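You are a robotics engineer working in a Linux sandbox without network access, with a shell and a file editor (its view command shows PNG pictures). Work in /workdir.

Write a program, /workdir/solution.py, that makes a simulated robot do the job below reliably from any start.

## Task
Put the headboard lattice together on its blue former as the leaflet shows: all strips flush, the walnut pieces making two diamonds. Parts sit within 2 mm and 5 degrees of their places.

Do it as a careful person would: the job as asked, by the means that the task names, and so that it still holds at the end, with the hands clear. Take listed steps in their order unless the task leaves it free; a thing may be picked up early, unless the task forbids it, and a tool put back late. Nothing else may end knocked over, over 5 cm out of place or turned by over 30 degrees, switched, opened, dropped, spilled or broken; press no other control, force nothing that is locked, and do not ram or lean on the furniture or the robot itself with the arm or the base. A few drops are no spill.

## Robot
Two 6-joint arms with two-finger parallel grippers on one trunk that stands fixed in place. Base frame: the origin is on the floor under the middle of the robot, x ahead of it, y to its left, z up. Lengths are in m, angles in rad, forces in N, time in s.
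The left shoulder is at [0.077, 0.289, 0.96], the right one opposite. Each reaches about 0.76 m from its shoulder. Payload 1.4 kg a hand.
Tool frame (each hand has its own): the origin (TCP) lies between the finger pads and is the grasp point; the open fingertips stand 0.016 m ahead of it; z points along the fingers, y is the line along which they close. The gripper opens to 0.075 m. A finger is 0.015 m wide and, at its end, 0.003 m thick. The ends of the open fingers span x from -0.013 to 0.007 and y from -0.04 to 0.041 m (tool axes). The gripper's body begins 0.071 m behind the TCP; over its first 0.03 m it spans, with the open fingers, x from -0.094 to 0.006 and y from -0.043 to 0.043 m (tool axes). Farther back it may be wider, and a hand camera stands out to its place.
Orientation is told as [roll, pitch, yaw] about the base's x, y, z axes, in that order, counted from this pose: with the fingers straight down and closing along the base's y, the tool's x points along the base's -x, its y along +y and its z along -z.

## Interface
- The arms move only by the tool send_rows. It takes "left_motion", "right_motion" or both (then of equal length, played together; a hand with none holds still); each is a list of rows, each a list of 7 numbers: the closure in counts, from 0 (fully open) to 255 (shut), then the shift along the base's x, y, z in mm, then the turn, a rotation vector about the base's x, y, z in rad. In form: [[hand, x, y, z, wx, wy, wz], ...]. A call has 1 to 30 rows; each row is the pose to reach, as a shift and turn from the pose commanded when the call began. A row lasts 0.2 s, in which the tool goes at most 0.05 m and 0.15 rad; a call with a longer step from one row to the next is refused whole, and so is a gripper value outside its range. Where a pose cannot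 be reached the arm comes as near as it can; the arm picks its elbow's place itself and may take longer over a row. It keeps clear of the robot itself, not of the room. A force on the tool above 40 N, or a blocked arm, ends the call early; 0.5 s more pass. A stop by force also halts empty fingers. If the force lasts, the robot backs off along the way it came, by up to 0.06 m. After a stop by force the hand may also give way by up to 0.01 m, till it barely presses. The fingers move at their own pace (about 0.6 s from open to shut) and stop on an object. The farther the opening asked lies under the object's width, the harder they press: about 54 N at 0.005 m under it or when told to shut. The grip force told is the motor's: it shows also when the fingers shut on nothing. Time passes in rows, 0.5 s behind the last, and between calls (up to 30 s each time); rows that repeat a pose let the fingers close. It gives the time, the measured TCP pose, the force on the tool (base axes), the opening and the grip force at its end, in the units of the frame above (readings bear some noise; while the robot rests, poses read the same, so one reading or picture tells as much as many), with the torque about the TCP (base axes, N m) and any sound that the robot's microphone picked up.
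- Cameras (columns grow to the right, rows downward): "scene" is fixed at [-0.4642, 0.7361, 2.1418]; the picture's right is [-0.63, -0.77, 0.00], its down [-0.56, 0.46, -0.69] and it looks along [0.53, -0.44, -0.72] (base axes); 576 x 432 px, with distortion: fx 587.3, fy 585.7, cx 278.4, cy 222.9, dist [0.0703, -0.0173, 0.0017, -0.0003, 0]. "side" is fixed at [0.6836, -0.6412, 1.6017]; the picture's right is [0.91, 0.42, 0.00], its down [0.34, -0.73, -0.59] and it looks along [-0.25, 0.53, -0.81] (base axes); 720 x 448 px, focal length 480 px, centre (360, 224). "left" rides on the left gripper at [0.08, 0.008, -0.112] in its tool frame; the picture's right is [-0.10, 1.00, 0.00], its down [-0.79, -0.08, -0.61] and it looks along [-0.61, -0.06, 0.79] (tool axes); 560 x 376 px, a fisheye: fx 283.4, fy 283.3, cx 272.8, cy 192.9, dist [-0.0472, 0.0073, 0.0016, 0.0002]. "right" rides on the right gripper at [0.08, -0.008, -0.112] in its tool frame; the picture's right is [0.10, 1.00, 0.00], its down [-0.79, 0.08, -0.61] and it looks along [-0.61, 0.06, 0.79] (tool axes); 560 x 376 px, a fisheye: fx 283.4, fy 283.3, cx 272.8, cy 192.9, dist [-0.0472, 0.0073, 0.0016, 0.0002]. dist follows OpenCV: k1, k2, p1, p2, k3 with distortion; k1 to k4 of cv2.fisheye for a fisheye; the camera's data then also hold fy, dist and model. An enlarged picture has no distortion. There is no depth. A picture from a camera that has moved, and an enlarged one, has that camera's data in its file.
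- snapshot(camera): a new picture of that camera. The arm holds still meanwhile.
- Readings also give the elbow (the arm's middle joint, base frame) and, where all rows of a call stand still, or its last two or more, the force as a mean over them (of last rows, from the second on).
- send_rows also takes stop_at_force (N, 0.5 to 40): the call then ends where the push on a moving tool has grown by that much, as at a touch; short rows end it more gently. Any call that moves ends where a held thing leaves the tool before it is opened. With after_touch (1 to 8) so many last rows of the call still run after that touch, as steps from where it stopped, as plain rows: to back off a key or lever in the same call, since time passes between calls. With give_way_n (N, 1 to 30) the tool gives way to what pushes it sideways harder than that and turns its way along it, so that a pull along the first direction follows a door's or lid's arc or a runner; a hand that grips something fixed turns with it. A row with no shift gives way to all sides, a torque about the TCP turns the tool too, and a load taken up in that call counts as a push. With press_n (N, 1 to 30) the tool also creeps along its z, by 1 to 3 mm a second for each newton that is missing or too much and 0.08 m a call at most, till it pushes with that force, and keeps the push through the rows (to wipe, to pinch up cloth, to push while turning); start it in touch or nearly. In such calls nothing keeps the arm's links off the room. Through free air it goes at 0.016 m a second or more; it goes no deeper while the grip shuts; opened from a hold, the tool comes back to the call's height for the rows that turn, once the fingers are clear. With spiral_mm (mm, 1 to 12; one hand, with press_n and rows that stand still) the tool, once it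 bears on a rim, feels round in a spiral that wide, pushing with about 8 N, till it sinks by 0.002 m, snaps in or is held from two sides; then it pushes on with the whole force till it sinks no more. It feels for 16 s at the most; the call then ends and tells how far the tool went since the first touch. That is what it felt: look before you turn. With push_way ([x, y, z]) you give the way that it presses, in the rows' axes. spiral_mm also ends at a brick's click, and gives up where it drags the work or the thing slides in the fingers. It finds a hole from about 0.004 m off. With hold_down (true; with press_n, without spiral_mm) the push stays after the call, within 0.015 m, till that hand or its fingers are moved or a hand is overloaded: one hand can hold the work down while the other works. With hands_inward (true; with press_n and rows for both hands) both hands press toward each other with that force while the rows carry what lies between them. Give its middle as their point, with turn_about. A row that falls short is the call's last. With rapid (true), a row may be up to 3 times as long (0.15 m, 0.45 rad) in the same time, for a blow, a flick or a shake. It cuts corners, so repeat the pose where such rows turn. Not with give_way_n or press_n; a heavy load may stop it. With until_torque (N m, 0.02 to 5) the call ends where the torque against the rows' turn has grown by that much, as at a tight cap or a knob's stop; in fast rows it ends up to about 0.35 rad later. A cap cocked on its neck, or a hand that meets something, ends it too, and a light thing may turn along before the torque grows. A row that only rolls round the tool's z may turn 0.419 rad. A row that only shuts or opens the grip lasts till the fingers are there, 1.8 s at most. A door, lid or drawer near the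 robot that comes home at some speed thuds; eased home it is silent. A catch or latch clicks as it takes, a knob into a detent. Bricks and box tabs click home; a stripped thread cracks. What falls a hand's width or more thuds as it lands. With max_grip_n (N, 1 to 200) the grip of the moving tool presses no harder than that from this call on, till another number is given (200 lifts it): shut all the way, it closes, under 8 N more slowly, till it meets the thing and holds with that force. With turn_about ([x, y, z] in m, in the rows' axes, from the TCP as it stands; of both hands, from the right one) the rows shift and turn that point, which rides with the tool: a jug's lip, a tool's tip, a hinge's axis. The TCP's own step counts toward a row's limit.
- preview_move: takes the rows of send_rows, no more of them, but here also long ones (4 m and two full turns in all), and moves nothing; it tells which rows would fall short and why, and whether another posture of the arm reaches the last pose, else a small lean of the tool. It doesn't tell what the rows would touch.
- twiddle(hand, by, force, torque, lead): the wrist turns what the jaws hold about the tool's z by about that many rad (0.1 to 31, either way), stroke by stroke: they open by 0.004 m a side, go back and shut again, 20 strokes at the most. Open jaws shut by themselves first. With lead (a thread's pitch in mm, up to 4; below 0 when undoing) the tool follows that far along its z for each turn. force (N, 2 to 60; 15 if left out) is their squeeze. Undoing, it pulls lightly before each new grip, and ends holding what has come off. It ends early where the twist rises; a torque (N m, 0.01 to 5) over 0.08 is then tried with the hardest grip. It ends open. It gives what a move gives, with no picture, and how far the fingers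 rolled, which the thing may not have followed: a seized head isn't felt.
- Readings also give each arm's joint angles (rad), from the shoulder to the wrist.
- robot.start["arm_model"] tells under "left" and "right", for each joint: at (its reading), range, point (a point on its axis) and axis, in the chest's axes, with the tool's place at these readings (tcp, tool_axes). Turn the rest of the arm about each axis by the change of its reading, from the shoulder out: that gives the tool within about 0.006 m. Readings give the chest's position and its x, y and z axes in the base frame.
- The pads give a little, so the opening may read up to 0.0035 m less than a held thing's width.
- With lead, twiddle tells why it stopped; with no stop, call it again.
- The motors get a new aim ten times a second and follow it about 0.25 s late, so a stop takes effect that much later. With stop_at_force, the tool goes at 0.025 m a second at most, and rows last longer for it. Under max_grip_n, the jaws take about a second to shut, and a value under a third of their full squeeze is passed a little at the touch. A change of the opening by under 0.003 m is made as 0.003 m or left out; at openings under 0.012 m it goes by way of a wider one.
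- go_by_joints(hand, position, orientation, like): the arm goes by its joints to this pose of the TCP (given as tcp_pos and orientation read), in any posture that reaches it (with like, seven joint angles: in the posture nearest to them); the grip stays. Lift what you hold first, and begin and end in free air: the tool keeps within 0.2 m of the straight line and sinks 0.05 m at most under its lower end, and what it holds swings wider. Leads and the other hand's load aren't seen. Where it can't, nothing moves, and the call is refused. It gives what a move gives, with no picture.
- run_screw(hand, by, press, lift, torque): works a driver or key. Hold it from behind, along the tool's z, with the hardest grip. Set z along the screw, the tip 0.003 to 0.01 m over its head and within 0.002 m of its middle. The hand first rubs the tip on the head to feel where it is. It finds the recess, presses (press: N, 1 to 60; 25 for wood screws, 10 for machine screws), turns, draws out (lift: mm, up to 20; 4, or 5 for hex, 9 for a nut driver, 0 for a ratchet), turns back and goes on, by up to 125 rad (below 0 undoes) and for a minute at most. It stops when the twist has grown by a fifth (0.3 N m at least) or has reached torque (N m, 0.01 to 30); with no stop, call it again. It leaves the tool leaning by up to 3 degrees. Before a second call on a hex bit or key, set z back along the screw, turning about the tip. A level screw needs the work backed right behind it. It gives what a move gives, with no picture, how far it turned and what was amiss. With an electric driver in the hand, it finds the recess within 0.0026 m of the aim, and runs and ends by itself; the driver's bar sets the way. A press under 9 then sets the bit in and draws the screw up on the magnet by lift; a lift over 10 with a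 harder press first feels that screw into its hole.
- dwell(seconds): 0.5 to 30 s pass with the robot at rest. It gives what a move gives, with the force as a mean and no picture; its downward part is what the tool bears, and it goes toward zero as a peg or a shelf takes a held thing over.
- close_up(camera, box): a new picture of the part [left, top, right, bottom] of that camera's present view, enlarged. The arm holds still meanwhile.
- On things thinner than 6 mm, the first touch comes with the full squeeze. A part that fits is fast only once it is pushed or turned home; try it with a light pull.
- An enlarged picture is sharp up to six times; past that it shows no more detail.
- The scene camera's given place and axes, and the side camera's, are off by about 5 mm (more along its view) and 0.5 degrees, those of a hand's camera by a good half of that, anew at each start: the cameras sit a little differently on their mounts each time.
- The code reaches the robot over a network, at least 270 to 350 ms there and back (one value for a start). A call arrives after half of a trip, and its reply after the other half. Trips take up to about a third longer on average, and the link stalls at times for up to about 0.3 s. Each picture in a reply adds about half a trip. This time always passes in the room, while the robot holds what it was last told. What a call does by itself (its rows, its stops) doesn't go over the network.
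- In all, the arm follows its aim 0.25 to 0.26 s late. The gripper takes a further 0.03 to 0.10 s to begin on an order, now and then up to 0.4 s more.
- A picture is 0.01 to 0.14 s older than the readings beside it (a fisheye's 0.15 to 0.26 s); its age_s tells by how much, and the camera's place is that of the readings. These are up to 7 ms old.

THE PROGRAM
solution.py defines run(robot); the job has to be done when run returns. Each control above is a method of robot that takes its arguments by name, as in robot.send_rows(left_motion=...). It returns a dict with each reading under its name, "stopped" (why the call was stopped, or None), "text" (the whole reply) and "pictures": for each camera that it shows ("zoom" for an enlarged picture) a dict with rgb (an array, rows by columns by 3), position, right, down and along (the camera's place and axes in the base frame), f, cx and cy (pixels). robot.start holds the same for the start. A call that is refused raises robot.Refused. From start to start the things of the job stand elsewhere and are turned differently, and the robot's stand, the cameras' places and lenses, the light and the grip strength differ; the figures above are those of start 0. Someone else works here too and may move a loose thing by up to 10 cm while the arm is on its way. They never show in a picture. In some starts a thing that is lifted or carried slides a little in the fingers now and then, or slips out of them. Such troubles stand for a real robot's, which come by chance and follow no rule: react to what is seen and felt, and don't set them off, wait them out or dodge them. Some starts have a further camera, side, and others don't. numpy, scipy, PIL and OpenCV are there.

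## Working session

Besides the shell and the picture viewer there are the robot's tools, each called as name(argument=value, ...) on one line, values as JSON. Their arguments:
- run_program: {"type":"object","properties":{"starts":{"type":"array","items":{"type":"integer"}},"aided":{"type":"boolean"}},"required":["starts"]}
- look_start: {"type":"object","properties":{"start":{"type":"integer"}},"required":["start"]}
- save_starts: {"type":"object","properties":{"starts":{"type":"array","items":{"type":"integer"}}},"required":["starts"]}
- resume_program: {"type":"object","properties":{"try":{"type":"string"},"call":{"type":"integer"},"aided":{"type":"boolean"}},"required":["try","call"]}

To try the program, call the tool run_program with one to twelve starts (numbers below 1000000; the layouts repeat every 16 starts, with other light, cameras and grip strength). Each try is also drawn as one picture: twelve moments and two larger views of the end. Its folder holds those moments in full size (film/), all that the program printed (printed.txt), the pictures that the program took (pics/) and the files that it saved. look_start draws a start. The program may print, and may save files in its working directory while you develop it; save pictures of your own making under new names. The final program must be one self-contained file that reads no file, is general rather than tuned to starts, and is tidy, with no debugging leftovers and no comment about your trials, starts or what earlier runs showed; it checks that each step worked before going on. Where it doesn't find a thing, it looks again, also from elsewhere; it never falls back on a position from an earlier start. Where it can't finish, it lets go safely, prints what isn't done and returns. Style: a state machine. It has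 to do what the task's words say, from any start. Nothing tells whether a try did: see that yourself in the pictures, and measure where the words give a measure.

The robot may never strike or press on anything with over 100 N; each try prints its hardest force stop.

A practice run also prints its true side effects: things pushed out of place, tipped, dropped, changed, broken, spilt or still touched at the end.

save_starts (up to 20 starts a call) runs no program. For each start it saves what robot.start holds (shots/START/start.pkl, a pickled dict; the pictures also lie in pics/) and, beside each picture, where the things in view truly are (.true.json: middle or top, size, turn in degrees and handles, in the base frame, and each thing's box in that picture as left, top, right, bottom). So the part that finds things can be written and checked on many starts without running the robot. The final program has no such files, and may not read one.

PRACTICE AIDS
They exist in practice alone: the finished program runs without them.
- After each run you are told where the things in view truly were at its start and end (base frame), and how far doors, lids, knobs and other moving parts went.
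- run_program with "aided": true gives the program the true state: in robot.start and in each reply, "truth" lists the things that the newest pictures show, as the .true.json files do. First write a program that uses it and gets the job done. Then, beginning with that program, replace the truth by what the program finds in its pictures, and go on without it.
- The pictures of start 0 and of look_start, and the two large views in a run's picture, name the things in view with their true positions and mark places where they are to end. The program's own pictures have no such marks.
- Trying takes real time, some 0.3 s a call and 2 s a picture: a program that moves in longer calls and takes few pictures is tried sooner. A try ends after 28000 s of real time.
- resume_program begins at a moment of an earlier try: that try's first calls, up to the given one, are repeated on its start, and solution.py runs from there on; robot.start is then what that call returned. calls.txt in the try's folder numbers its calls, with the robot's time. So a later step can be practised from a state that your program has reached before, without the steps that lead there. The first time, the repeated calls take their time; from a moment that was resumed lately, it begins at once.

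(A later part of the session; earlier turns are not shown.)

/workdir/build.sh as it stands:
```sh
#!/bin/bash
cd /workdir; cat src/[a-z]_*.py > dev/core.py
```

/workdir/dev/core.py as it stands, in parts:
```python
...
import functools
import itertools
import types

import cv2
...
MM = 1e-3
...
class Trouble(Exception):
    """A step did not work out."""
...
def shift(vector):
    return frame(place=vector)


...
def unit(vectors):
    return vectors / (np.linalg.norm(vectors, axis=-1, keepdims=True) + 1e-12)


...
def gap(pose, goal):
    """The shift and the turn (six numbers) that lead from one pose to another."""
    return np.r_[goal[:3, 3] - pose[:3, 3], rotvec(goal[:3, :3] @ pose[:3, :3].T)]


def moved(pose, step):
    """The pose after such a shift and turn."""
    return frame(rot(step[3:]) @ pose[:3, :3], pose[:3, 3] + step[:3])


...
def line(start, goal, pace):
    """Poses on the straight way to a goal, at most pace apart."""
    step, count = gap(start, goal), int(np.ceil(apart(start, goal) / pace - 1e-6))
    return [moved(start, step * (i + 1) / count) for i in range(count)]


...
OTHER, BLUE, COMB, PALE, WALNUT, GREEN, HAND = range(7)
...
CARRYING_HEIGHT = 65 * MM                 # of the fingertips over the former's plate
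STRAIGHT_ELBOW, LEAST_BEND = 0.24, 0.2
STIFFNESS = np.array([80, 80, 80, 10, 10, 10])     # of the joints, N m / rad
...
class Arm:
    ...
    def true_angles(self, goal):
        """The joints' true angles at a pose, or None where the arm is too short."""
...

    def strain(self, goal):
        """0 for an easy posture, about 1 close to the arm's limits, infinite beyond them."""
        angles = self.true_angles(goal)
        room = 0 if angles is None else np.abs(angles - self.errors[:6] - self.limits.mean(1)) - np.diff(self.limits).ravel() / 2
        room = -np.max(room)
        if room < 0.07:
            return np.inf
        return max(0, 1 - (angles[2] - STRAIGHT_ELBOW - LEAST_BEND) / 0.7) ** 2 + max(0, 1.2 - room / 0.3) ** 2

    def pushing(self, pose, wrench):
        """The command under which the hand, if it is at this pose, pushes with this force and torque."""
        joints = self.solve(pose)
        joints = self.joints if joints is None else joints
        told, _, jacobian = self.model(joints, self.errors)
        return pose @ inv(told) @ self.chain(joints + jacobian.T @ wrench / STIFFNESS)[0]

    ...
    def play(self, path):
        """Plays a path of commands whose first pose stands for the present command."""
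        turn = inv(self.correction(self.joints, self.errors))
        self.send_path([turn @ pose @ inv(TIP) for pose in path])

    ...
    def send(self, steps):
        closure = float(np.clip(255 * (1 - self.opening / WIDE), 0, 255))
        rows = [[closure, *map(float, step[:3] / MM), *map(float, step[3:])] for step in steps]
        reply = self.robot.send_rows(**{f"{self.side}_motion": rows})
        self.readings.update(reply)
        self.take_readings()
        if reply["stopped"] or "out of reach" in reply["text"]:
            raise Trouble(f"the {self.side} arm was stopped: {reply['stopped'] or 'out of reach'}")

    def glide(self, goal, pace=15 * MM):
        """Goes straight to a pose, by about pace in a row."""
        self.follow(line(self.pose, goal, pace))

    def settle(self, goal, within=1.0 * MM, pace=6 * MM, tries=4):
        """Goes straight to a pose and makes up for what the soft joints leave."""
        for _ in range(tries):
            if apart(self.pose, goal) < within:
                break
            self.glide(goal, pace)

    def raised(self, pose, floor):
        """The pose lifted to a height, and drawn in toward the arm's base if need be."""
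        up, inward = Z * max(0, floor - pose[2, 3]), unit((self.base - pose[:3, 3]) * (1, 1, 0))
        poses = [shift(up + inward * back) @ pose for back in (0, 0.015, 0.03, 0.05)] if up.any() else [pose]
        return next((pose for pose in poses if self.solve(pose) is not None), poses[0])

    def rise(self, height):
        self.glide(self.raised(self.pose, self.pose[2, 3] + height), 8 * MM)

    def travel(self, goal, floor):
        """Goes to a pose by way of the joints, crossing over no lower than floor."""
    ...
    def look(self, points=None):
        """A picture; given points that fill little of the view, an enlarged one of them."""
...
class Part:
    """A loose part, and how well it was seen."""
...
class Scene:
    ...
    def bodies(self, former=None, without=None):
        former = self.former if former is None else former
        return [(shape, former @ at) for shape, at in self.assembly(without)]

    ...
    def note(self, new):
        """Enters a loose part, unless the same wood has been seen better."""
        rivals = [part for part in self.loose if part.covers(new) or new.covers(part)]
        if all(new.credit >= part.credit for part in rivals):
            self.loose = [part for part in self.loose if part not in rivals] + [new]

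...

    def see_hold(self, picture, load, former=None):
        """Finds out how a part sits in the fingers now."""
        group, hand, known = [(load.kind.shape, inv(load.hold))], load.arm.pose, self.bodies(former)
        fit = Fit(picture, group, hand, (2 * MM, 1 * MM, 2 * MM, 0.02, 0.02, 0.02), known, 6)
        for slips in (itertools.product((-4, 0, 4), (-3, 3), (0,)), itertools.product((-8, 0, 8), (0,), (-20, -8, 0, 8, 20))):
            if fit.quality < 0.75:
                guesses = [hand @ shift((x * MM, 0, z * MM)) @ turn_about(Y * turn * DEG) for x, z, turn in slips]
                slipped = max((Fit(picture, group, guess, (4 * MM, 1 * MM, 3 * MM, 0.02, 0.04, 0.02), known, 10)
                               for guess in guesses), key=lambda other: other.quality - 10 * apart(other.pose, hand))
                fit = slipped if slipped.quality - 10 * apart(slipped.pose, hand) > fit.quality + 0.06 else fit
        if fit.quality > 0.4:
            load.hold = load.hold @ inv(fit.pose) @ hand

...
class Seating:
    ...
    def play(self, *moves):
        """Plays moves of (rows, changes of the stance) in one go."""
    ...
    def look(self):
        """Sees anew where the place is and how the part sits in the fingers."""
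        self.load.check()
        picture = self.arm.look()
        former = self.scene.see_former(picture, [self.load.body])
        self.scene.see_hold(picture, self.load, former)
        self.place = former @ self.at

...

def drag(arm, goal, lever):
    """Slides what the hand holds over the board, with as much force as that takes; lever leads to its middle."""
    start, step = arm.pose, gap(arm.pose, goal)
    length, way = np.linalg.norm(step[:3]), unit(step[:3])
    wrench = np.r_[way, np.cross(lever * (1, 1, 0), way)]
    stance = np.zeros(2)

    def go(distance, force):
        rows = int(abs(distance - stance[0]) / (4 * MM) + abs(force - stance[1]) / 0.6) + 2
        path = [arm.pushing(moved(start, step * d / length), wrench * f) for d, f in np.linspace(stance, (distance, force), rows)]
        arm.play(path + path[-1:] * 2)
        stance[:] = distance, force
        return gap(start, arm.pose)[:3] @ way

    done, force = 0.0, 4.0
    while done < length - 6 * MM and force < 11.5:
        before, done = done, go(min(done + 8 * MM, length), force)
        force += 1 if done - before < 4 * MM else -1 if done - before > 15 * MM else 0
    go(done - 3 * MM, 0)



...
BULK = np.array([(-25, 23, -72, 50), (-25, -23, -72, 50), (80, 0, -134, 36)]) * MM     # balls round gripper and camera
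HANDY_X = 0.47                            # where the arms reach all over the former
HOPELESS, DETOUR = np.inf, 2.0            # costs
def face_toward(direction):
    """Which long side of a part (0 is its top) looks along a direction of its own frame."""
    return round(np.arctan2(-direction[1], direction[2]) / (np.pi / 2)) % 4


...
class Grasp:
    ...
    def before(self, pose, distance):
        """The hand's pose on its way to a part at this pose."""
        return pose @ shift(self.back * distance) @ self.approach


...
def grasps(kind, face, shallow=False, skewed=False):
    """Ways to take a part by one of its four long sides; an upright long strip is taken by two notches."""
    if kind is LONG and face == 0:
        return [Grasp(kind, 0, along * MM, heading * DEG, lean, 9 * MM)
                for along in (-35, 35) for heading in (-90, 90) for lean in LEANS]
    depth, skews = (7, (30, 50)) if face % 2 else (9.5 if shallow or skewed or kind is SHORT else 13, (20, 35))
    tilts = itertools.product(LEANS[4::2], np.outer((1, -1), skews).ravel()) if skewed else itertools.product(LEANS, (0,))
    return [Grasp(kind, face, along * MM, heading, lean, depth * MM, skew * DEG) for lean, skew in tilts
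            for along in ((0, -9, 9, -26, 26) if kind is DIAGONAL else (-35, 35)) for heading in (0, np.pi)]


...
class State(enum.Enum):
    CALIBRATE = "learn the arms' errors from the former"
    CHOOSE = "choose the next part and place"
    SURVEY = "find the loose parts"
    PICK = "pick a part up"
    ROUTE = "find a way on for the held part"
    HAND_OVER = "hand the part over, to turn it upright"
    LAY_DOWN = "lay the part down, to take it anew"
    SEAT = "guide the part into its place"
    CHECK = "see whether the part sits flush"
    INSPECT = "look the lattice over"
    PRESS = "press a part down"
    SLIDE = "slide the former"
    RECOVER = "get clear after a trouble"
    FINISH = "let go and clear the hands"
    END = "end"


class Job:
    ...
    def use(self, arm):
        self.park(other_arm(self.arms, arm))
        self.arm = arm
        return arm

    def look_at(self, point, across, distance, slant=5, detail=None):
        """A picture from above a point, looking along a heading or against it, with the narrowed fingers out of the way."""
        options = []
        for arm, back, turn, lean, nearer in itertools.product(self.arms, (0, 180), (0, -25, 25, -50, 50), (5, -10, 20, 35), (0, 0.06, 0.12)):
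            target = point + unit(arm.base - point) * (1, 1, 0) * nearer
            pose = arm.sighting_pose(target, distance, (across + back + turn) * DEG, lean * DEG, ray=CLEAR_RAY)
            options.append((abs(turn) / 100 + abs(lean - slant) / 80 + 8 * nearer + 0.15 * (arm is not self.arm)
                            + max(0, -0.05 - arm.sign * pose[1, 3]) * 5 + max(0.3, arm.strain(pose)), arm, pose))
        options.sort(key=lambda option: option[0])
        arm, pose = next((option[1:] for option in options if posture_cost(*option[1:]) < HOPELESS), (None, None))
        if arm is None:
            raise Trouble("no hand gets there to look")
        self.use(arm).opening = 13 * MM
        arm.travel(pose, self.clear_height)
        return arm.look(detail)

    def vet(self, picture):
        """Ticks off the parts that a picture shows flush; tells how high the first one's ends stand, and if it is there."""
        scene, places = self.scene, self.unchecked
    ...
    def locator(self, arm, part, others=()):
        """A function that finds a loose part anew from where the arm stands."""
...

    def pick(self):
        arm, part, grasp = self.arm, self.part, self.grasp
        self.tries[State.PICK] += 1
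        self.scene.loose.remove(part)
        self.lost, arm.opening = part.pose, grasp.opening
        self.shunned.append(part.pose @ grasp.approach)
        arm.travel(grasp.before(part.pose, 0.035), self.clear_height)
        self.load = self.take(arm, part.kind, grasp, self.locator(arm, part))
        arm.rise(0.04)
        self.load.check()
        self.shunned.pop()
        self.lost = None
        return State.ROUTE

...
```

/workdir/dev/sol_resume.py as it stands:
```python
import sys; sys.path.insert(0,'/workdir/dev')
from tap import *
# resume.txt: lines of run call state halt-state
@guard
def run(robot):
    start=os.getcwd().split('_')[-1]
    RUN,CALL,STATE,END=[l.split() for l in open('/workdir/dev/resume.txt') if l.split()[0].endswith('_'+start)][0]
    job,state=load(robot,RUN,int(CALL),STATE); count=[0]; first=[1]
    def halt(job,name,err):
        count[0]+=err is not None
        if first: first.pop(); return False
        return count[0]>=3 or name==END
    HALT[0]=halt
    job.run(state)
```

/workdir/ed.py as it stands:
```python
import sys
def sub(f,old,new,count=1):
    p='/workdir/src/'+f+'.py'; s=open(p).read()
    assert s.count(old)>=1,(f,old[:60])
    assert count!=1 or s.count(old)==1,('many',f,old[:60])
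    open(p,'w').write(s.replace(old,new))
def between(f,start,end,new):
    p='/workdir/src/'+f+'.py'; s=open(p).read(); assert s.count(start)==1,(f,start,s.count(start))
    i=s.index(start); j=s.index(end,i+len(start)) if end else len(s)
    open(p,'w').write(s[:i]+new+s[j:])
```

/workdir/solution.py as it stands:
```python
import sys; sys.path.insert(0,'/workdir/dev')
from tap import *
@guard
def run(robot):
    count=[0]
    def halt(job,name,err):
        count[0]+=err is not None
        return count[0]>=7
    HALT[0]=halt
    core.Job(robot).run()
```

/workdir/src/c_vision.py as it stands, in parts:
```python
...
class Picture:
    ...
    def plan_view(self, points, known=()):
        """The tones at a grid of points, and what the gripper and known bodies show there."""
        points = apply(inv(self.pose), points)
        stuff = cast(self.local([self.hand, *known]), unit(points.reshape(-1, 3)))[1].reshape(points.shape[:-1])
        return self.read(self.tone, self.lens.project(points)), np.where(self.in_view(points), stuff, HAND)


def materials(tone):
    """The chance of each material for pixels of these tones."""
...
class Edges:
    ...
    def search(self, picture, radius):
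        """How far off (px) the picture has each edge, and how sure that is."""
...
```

View /workdir/v/a.png

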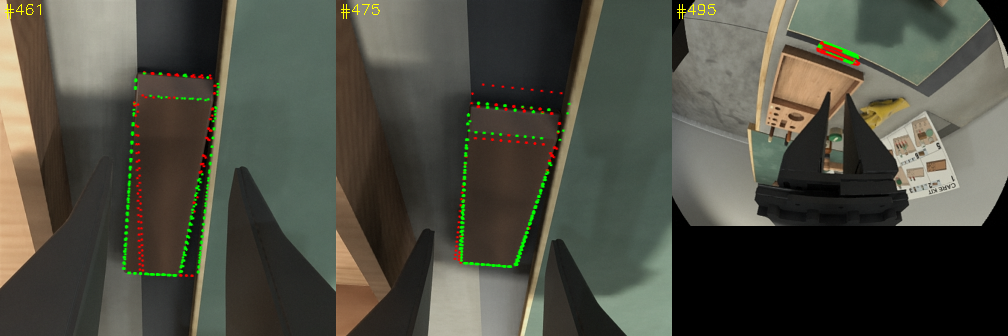

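```bash
cd /workdir && python - <<'E'
from ed import *
sub('a_geom','import itertools\n','import itertools\nimport re\n')
sub('d_arm','STRAIGHT_ELBOW, LEAST_BEND = 0.24, 0.2','STRAIGHT_ELBOW, LEAST_BEND = 0.24, 0.15')
between('d_arm','    def strain(','    def pushing','''    def strain(self, goal):
        """0 for an easy posture, about 1 close to the arm's limits, infinite where too little room is left."""
        angles = self.true_angles(goal)
        if angles is None:
            return np.inf
        bend, joints = angles[2] - STRAIGHT_ELBOW, angles - self.errors[:6]
        room = min((joints - self.limits[:, 0]).min(), (self.limits[:, 1] - joints).min())
        if bend < 0.3 or room < 0.1:
            return np.inf
        return max(0, 1.5 - bend / 0.6) ** 2 + max(0, 1.35 - room / 0.27) ** 2

''')
between('d_arm','        if reply["stopped"] or "out of reach"','    def glide','''        if reply["stopped"]:
            raise Trouble(f"the {self.side} arm was stopped: {reply['stopped']}")
        short = re.search(r"out of reach.*?row (\\d+).*?short by ([\\d.]+) m", reply["text"])
        if short and float(short[2]) + np.linalg.norm((steps[-1] - steps[int(short[1]) - 1])[:3]) > 0.01:
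            raise Trouble(f"the {self.side} arm does not reach that far")

''')
between('d_arm','    def raised(','    def rise','''    def raised(self, pose, floor):
        """The pose lifted to a height; if need be, it is also drawn in and leant toward the arm's base."""
        if floor <= pose[2, 3]:
            return pose
        pose, inward = shift(Z * (floor - pose[2, 3])) @ pose, unit((self.base - pose[:3, 3]) * (1, 1, 0))
        poses = (moved(pose, np.r_[inward * 0.01, np.cross(Z, inward) * 0.04] * k) for k in range(6))
        return next((eased for eased in poses if self.strain(eased) < np.inf), pose)

''')
sub('g_seat','def drag(arm, goal, lever):','''def wipe(arm, goal, way):
    """Comes straight down to a pose, presses on what lies there and draws it along."""
    end, press = shift(way) @ goal, np.r_[-Z * 3, 0, 0, 0]
    pull = press + np.r_[unit(way) * 1.5, 0, 0, 0]
    path = [arm.pose, *line(arm.pose, goal, 3 * MM), *(arm.pushing(goal, press * share) for share in np.linspace(0, 1, 6))]
    path += line(path[-1], arm.pushing(end, pull), 2 * MM)
    arm.play(path + line(path[-1], end, 4 * MM))


def drag(arm, goal, lever):''')
sub('f_scene','    def see_hold(','''    def open_side(self, picture, kind, pose):
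        """The level direction across a part that leads away from the board's edge, where it lies beside that."""
        across = unit(np.cross(Z, pose[:3, 0]))
        points = pose[:3, 3] + np.outer(np.linspace(-0.4, 0.4, 12) * kind.length, pose[:3, 0])
        greens = []
        for side in (1, -1):
            tone, stuff = picture.plan_view(points + np.multiply.outer((18, 24, 30), side * across * MM)[:, None], self.bodies())
            greens.append(materials(tone[stuff == OTHER])[:, GREEN].sum() / ((stuff == OTHER).sum() + 1))
        return across if greens[0] < greens[1] else -across

    def see_hold(''')
sub('i_job','''    PICK = "pick a part up"
''','''    MAKE_ROOM = "draw a lying part clear of what hems it in"
    PICK = "pick a part up"
''')
sub('i_job','''        self.use(arm)
        return State.PICK
''','''        self.use(arm)
        failures = sum(np.linalg.norm(gap(hand, self.part.pose)[:3]) < self.part.kind.length * 0.6 for hand in self.shunned)
        if face_toward(self.part.pose[2]) % 2 and failures > self.tries[State.MAKE_ROOM, len(scene.filled)]:
            return State.MAKE_ROOM
        return State.PICK
''')
sub('i_job','''    def pick(self):
''','''    def make_room(self):
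        scene, arm, part, grasp = self.scene, self.arm, self.part, self.grasp
        self.tries[State.MAKE_ROOM, len(scene.filled)] += 1
        scene.loose.remove(part)
        self.lost, arm.opening = part.pose, 0
        arm.travel(grasp.before(part.pose, 0.04), self.clear_height)
        pose = self.locator(arm, part)()
        way = scene.open_side(arm.look(), part.kind, pose) * 10 * MM
        touch = grasp.before(pose @ shift(-X * grasp.hold[0, 3]), LYING_DEPTH * MM)
        arm.settle(shift(Z * 0.015) @ touch, 2 * MM)
        wipe(arm, touch, way)
        arm.rise(0.03)
        scene.note(Part(part.kind, shift(way) @ pose))
        self.lost, arm.opening = None, grasp.opening
        return State.CHOOSE

    def pick(self):
''')
sub('h_plan','depth, skews = (7, (30, 50))','depth, skews = (LYING_DEPTH, (30, 50))')
sub('h_plan','HANDY_X =','LYING_DEPTH = 7                           # mm that the fingertips go down beside a lying part\nHANDY_X =')
E
./build.sh; cp dev/sol_resume.py solution.py; ls runs/033_start17/st | grep -E "^(46|47)"; printf "033_start17 470 choose finish\n" > dev/resume.txt; grep -E "^#(1[0-9][0-9]) " runs/033_start28/out.txt | grep -v -E "play|look|found.*s $" | cut -c1-110 | sed -n '1,26p'
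```

```text
465_recover.pkl
466_choose.pkl
466_survey.pkl
470_choose.pkl
470_pick.pkl
479_recover.pkl
#101  took  w 58.1 -1.8 0.0 -1.2 | -0.0 -0.4 0.0
#103 LAY_DOWN left t279 long strip at x 70, y 0
#110 SLIDE left t295
#118  took  w 58.1 0.1 0.0 -1.4 | -0.0 0.0 -0.0
#130 CHECK left t333
#132  place long strip at x -70, y 0 [-0.1  0. ] q 0.74 0.74
#132 SLIDE left t334
#140  took  w 58.1 -1.1 0.0 -1.6 | 0.0 -0.3 -0.0
#157 CHECK left t383
#159  place long strip at x -70, y 0 [ 0.1 -0.1] q 0.80 0.80
#159 CHOOSE 0.0s long strip [574 61 783 y-89 up1.0] along -35 dir [ 0.   0.4 -0.9]
#159 PICK left t384
#161  part  q 0.08 -15.9 -4.9 1.4 | -89.9 0.8 0.8 REJECTED
#161 TROUBLE in pick : the long strip is not where it was
#161 RECOVER left t389
#161 SURVEY left t389
#163  found long strip 2.5s
#163  found long strip 4.3s
#165  found long strip 2.2s
#165  found long strip 3.3s
#167  found long strip 2.5s
#167  found long strip 4.6s
#169  found long strip 1.8s
#169  found long strip 4.3s
#171  found long strip 1.3s
#171  found long strip 1.3s
```

resume_program(try="033_start17", call=470)

```text
start 17: the program ran to its end; ended at 1540 s after 154 calls; force stops 0; side effects: none; picture: runs/035_start17/film.png
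truly, at the start (base frame, m): long lattice strip middle [0.4, 0.0, 0.749], turned -90.0 degrees; long lattice strip middle [0.441, 0.0, 0.749], turned -90.0 degrees; long lattice strip middle [0.482, 0.0, 0.749], turned -90.0 degrees; short lattice strip middle [0.55, 0.216, 0.749], turned -90.0 degrees; short lattice strip middle [0.55, 0.256, 0.749], turned -90.0 degrees; short lattice strip middle [0.55, 0.296, 0.749], turned -90.0 degrees; short lattice strip middle [0.55, 0.336, 0.749], turned -90.0 degrees; short lattice strip middle [0.55, 0.376, 0.749], turned -90.0 degrees; walnut diagonal middle [0.427, -0.294, 0.749], turned -89.0 degrees; walnut diagonal middle [0.616, -0.344, 0.749], turned 9.0 degrees; walnut diagonal middle [0.49, -0.296, 0.749], turned 0.0 degrees; walnut diagonal middle [0.384, -0.258, 0.749], turned -83.0 degrees; walnut diagonal middle [0.497, -0.373, 0.734], turned -4.0 degrees; walnut diagonal middle [0.448, -0.199, 0.749], turned -9.0 degrees; walnut diagonal middle [0.689, -0.225, 0.749], turned 171.0 degrees; walnut diagonal middle [0.695, -0.296, 0.749], turned 6.0 degrees
truly, at the end (base frame, m): long lattice strip middle [0.68, 0.003, 0.774], turned -89.0 degrees; long lattice strip middle [0.54, 0.001, 0.774], turned -89.0 degrees; long lattice strip middle [0.61, 0.002, 0.774], turned -89.0 degrees; short lattice strip middle [0.612, -0.138, 0.774], turned -89.0 degrees; short lattice strip middle [0.611, 0.002, 0.774], turned -89.0 degrees; short lattice strip middle [0.61, 0.072, 0.774], turned -89.0 degrees; short lattice strip middle [0.611, -0.068, 0.774], turned -89.0 degrees; short lattice strip middle [0.609, 0.142, 0.774], turned -89.0 degrees; walnut diagonal middle [0.646, -0.102, 0.774], turned 46.0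 degrees; walnut diagonal middle [0.574, 0.107, 0.774], turned 47.0 degrees; walnut diagonal middle [0.577, -0.103, 0.774], turned -45.0 degrees; walnut diagonal middle [0.576, -0.033, 0.774], turned 46.0 degrees; walnut diagonal middle [0.644, 0.108, 0.774], turned -45.0 degrees; walnut diagonal middle [0.575, 0.037, 0.774], turned -45.0 degrees; walnut diagonal middle [0.646, -0.033, 0.774], turned 136.0 degrees; walnut diagonal middle [0.645, 0.037, 0.774], turned 46.0 degrees
Could not pick a part up: the fingers do not get down beside the walnut piece
```

```bash
cd /workdir && cat $(ls -d runs/* | tail -1)/out.txt | grep -v -E "found.*s $" | cut -c1-110 | head -40
```

```text
#470 MAKE_ROOM right t0
#472  part  q 0.75 0.6 3.0 -0.8 | 0.2 -0.2 0.8 
#477 CHOOSE 1.4s walnut piece [500 -376 738 y-3 up-0.0] along 26 dir [ 0.2  1.  -0. ]
#477 PICK right t1173
#479  part  q 0.63 0.6 3.3 10.9 | 0.3 -0.3 2.3 
#482  part  q 0.80 -0.4 -0.8 0.4 | 0.1 0.1 1.4 
#486 TROUBLE in pick : the fingers do not get down beside the walnut piece
#486 RECOVER right t1190
#487 SURVEY right t1192
#489  found walnut piece 1.0s [500 -357 749 y2 up1.0]0.52
#489  found walnut piece 0.2s
#491  found walnut piece 1.1s [499 -365 740 y-3 up-0.0]0.74
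#491  found walnut piece 0.2s
#491 MAKE_ROOM right t1204
#493  part  q 0.81 -1.9 4.5 -1.4 | -0.2 -0.2 0.1 
#499 CHOOSE 1.7s walnut piece [497 -376 735 y-3 up-0.0] along -26 dir [ 0.6  0.8 -0. ]
#499 PICK right t1227
#501  part  q 0.81 5.4 3.5 7.2 | -0.1 0.7 -1.6 
#504  part  q 0.78 0.2 -0.2 1.4 | -0.0 -0.4 -0.2 
#509  took  w 18.8 -2.3 0.0 0.0 | 0.0 -0.3 0.0
#511 HAND_OVER right t1246
#514  part  q 0.84 -0.9 -3.3 -2.5 | 0.8 0.1 0.0 
#517  part  q 0.97 0.4 0.3 0.9 | -0.8 1.2 -0.6 
#520  took  w 7.0 -0.3 0.0 -0.3 | 0.0 -0.1 0.0
#524 LAY_DOWN left t1275 walnut piece at x 35, y 105
#532 CHOOSE 0.2s walnut piece [432 109 793 y-43 up1.0] along 0 dir [ 0.3  0.  -1. ]
#532 PICK left t1296
#534  part  q 0.98 -0.5 1.2 -1.5 | -0.1 1.2 0.7 
#537  part  q 0.83 -0.1 0.3 -0.0 | 0.1 -0.1 0.1 
#540  took  w 7.0 -0.2 0.0 1.6 | 0.0 -0.2 0.0
#542 SEAT left t1310 walnut piece at x 35, y 105
#544  look  x-10.7 A -0.7  46.6 B -3.0  53.2 r -0.3  q 0.81 0.81 dF [ 0.1 -0.6 -1.3] dH 0.2 -0.1 0.1 | -0.1 0.
#548  play  x -0.1 A -0.1   3.1 B  0.5   3.9 r -0.2  f  1.9  1.1  0.1
#549  play  x -0.5 A -0.0  -0.2 B  0.1  -0.5 r  0.3  f  0.8  0.4  2.1
#552 CHECK left t1340
#554  place walnut piece at x 35, y 105 [-0.9  0.1] q 0.91 0.92
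#554 SLIDE left t1342
#562  took  w 9.1 2.6 0.0 1.4 | 0.0 0.2 0.0
  former [611 13 762 y3 up1.0]
#580 CHECK left t1395
```

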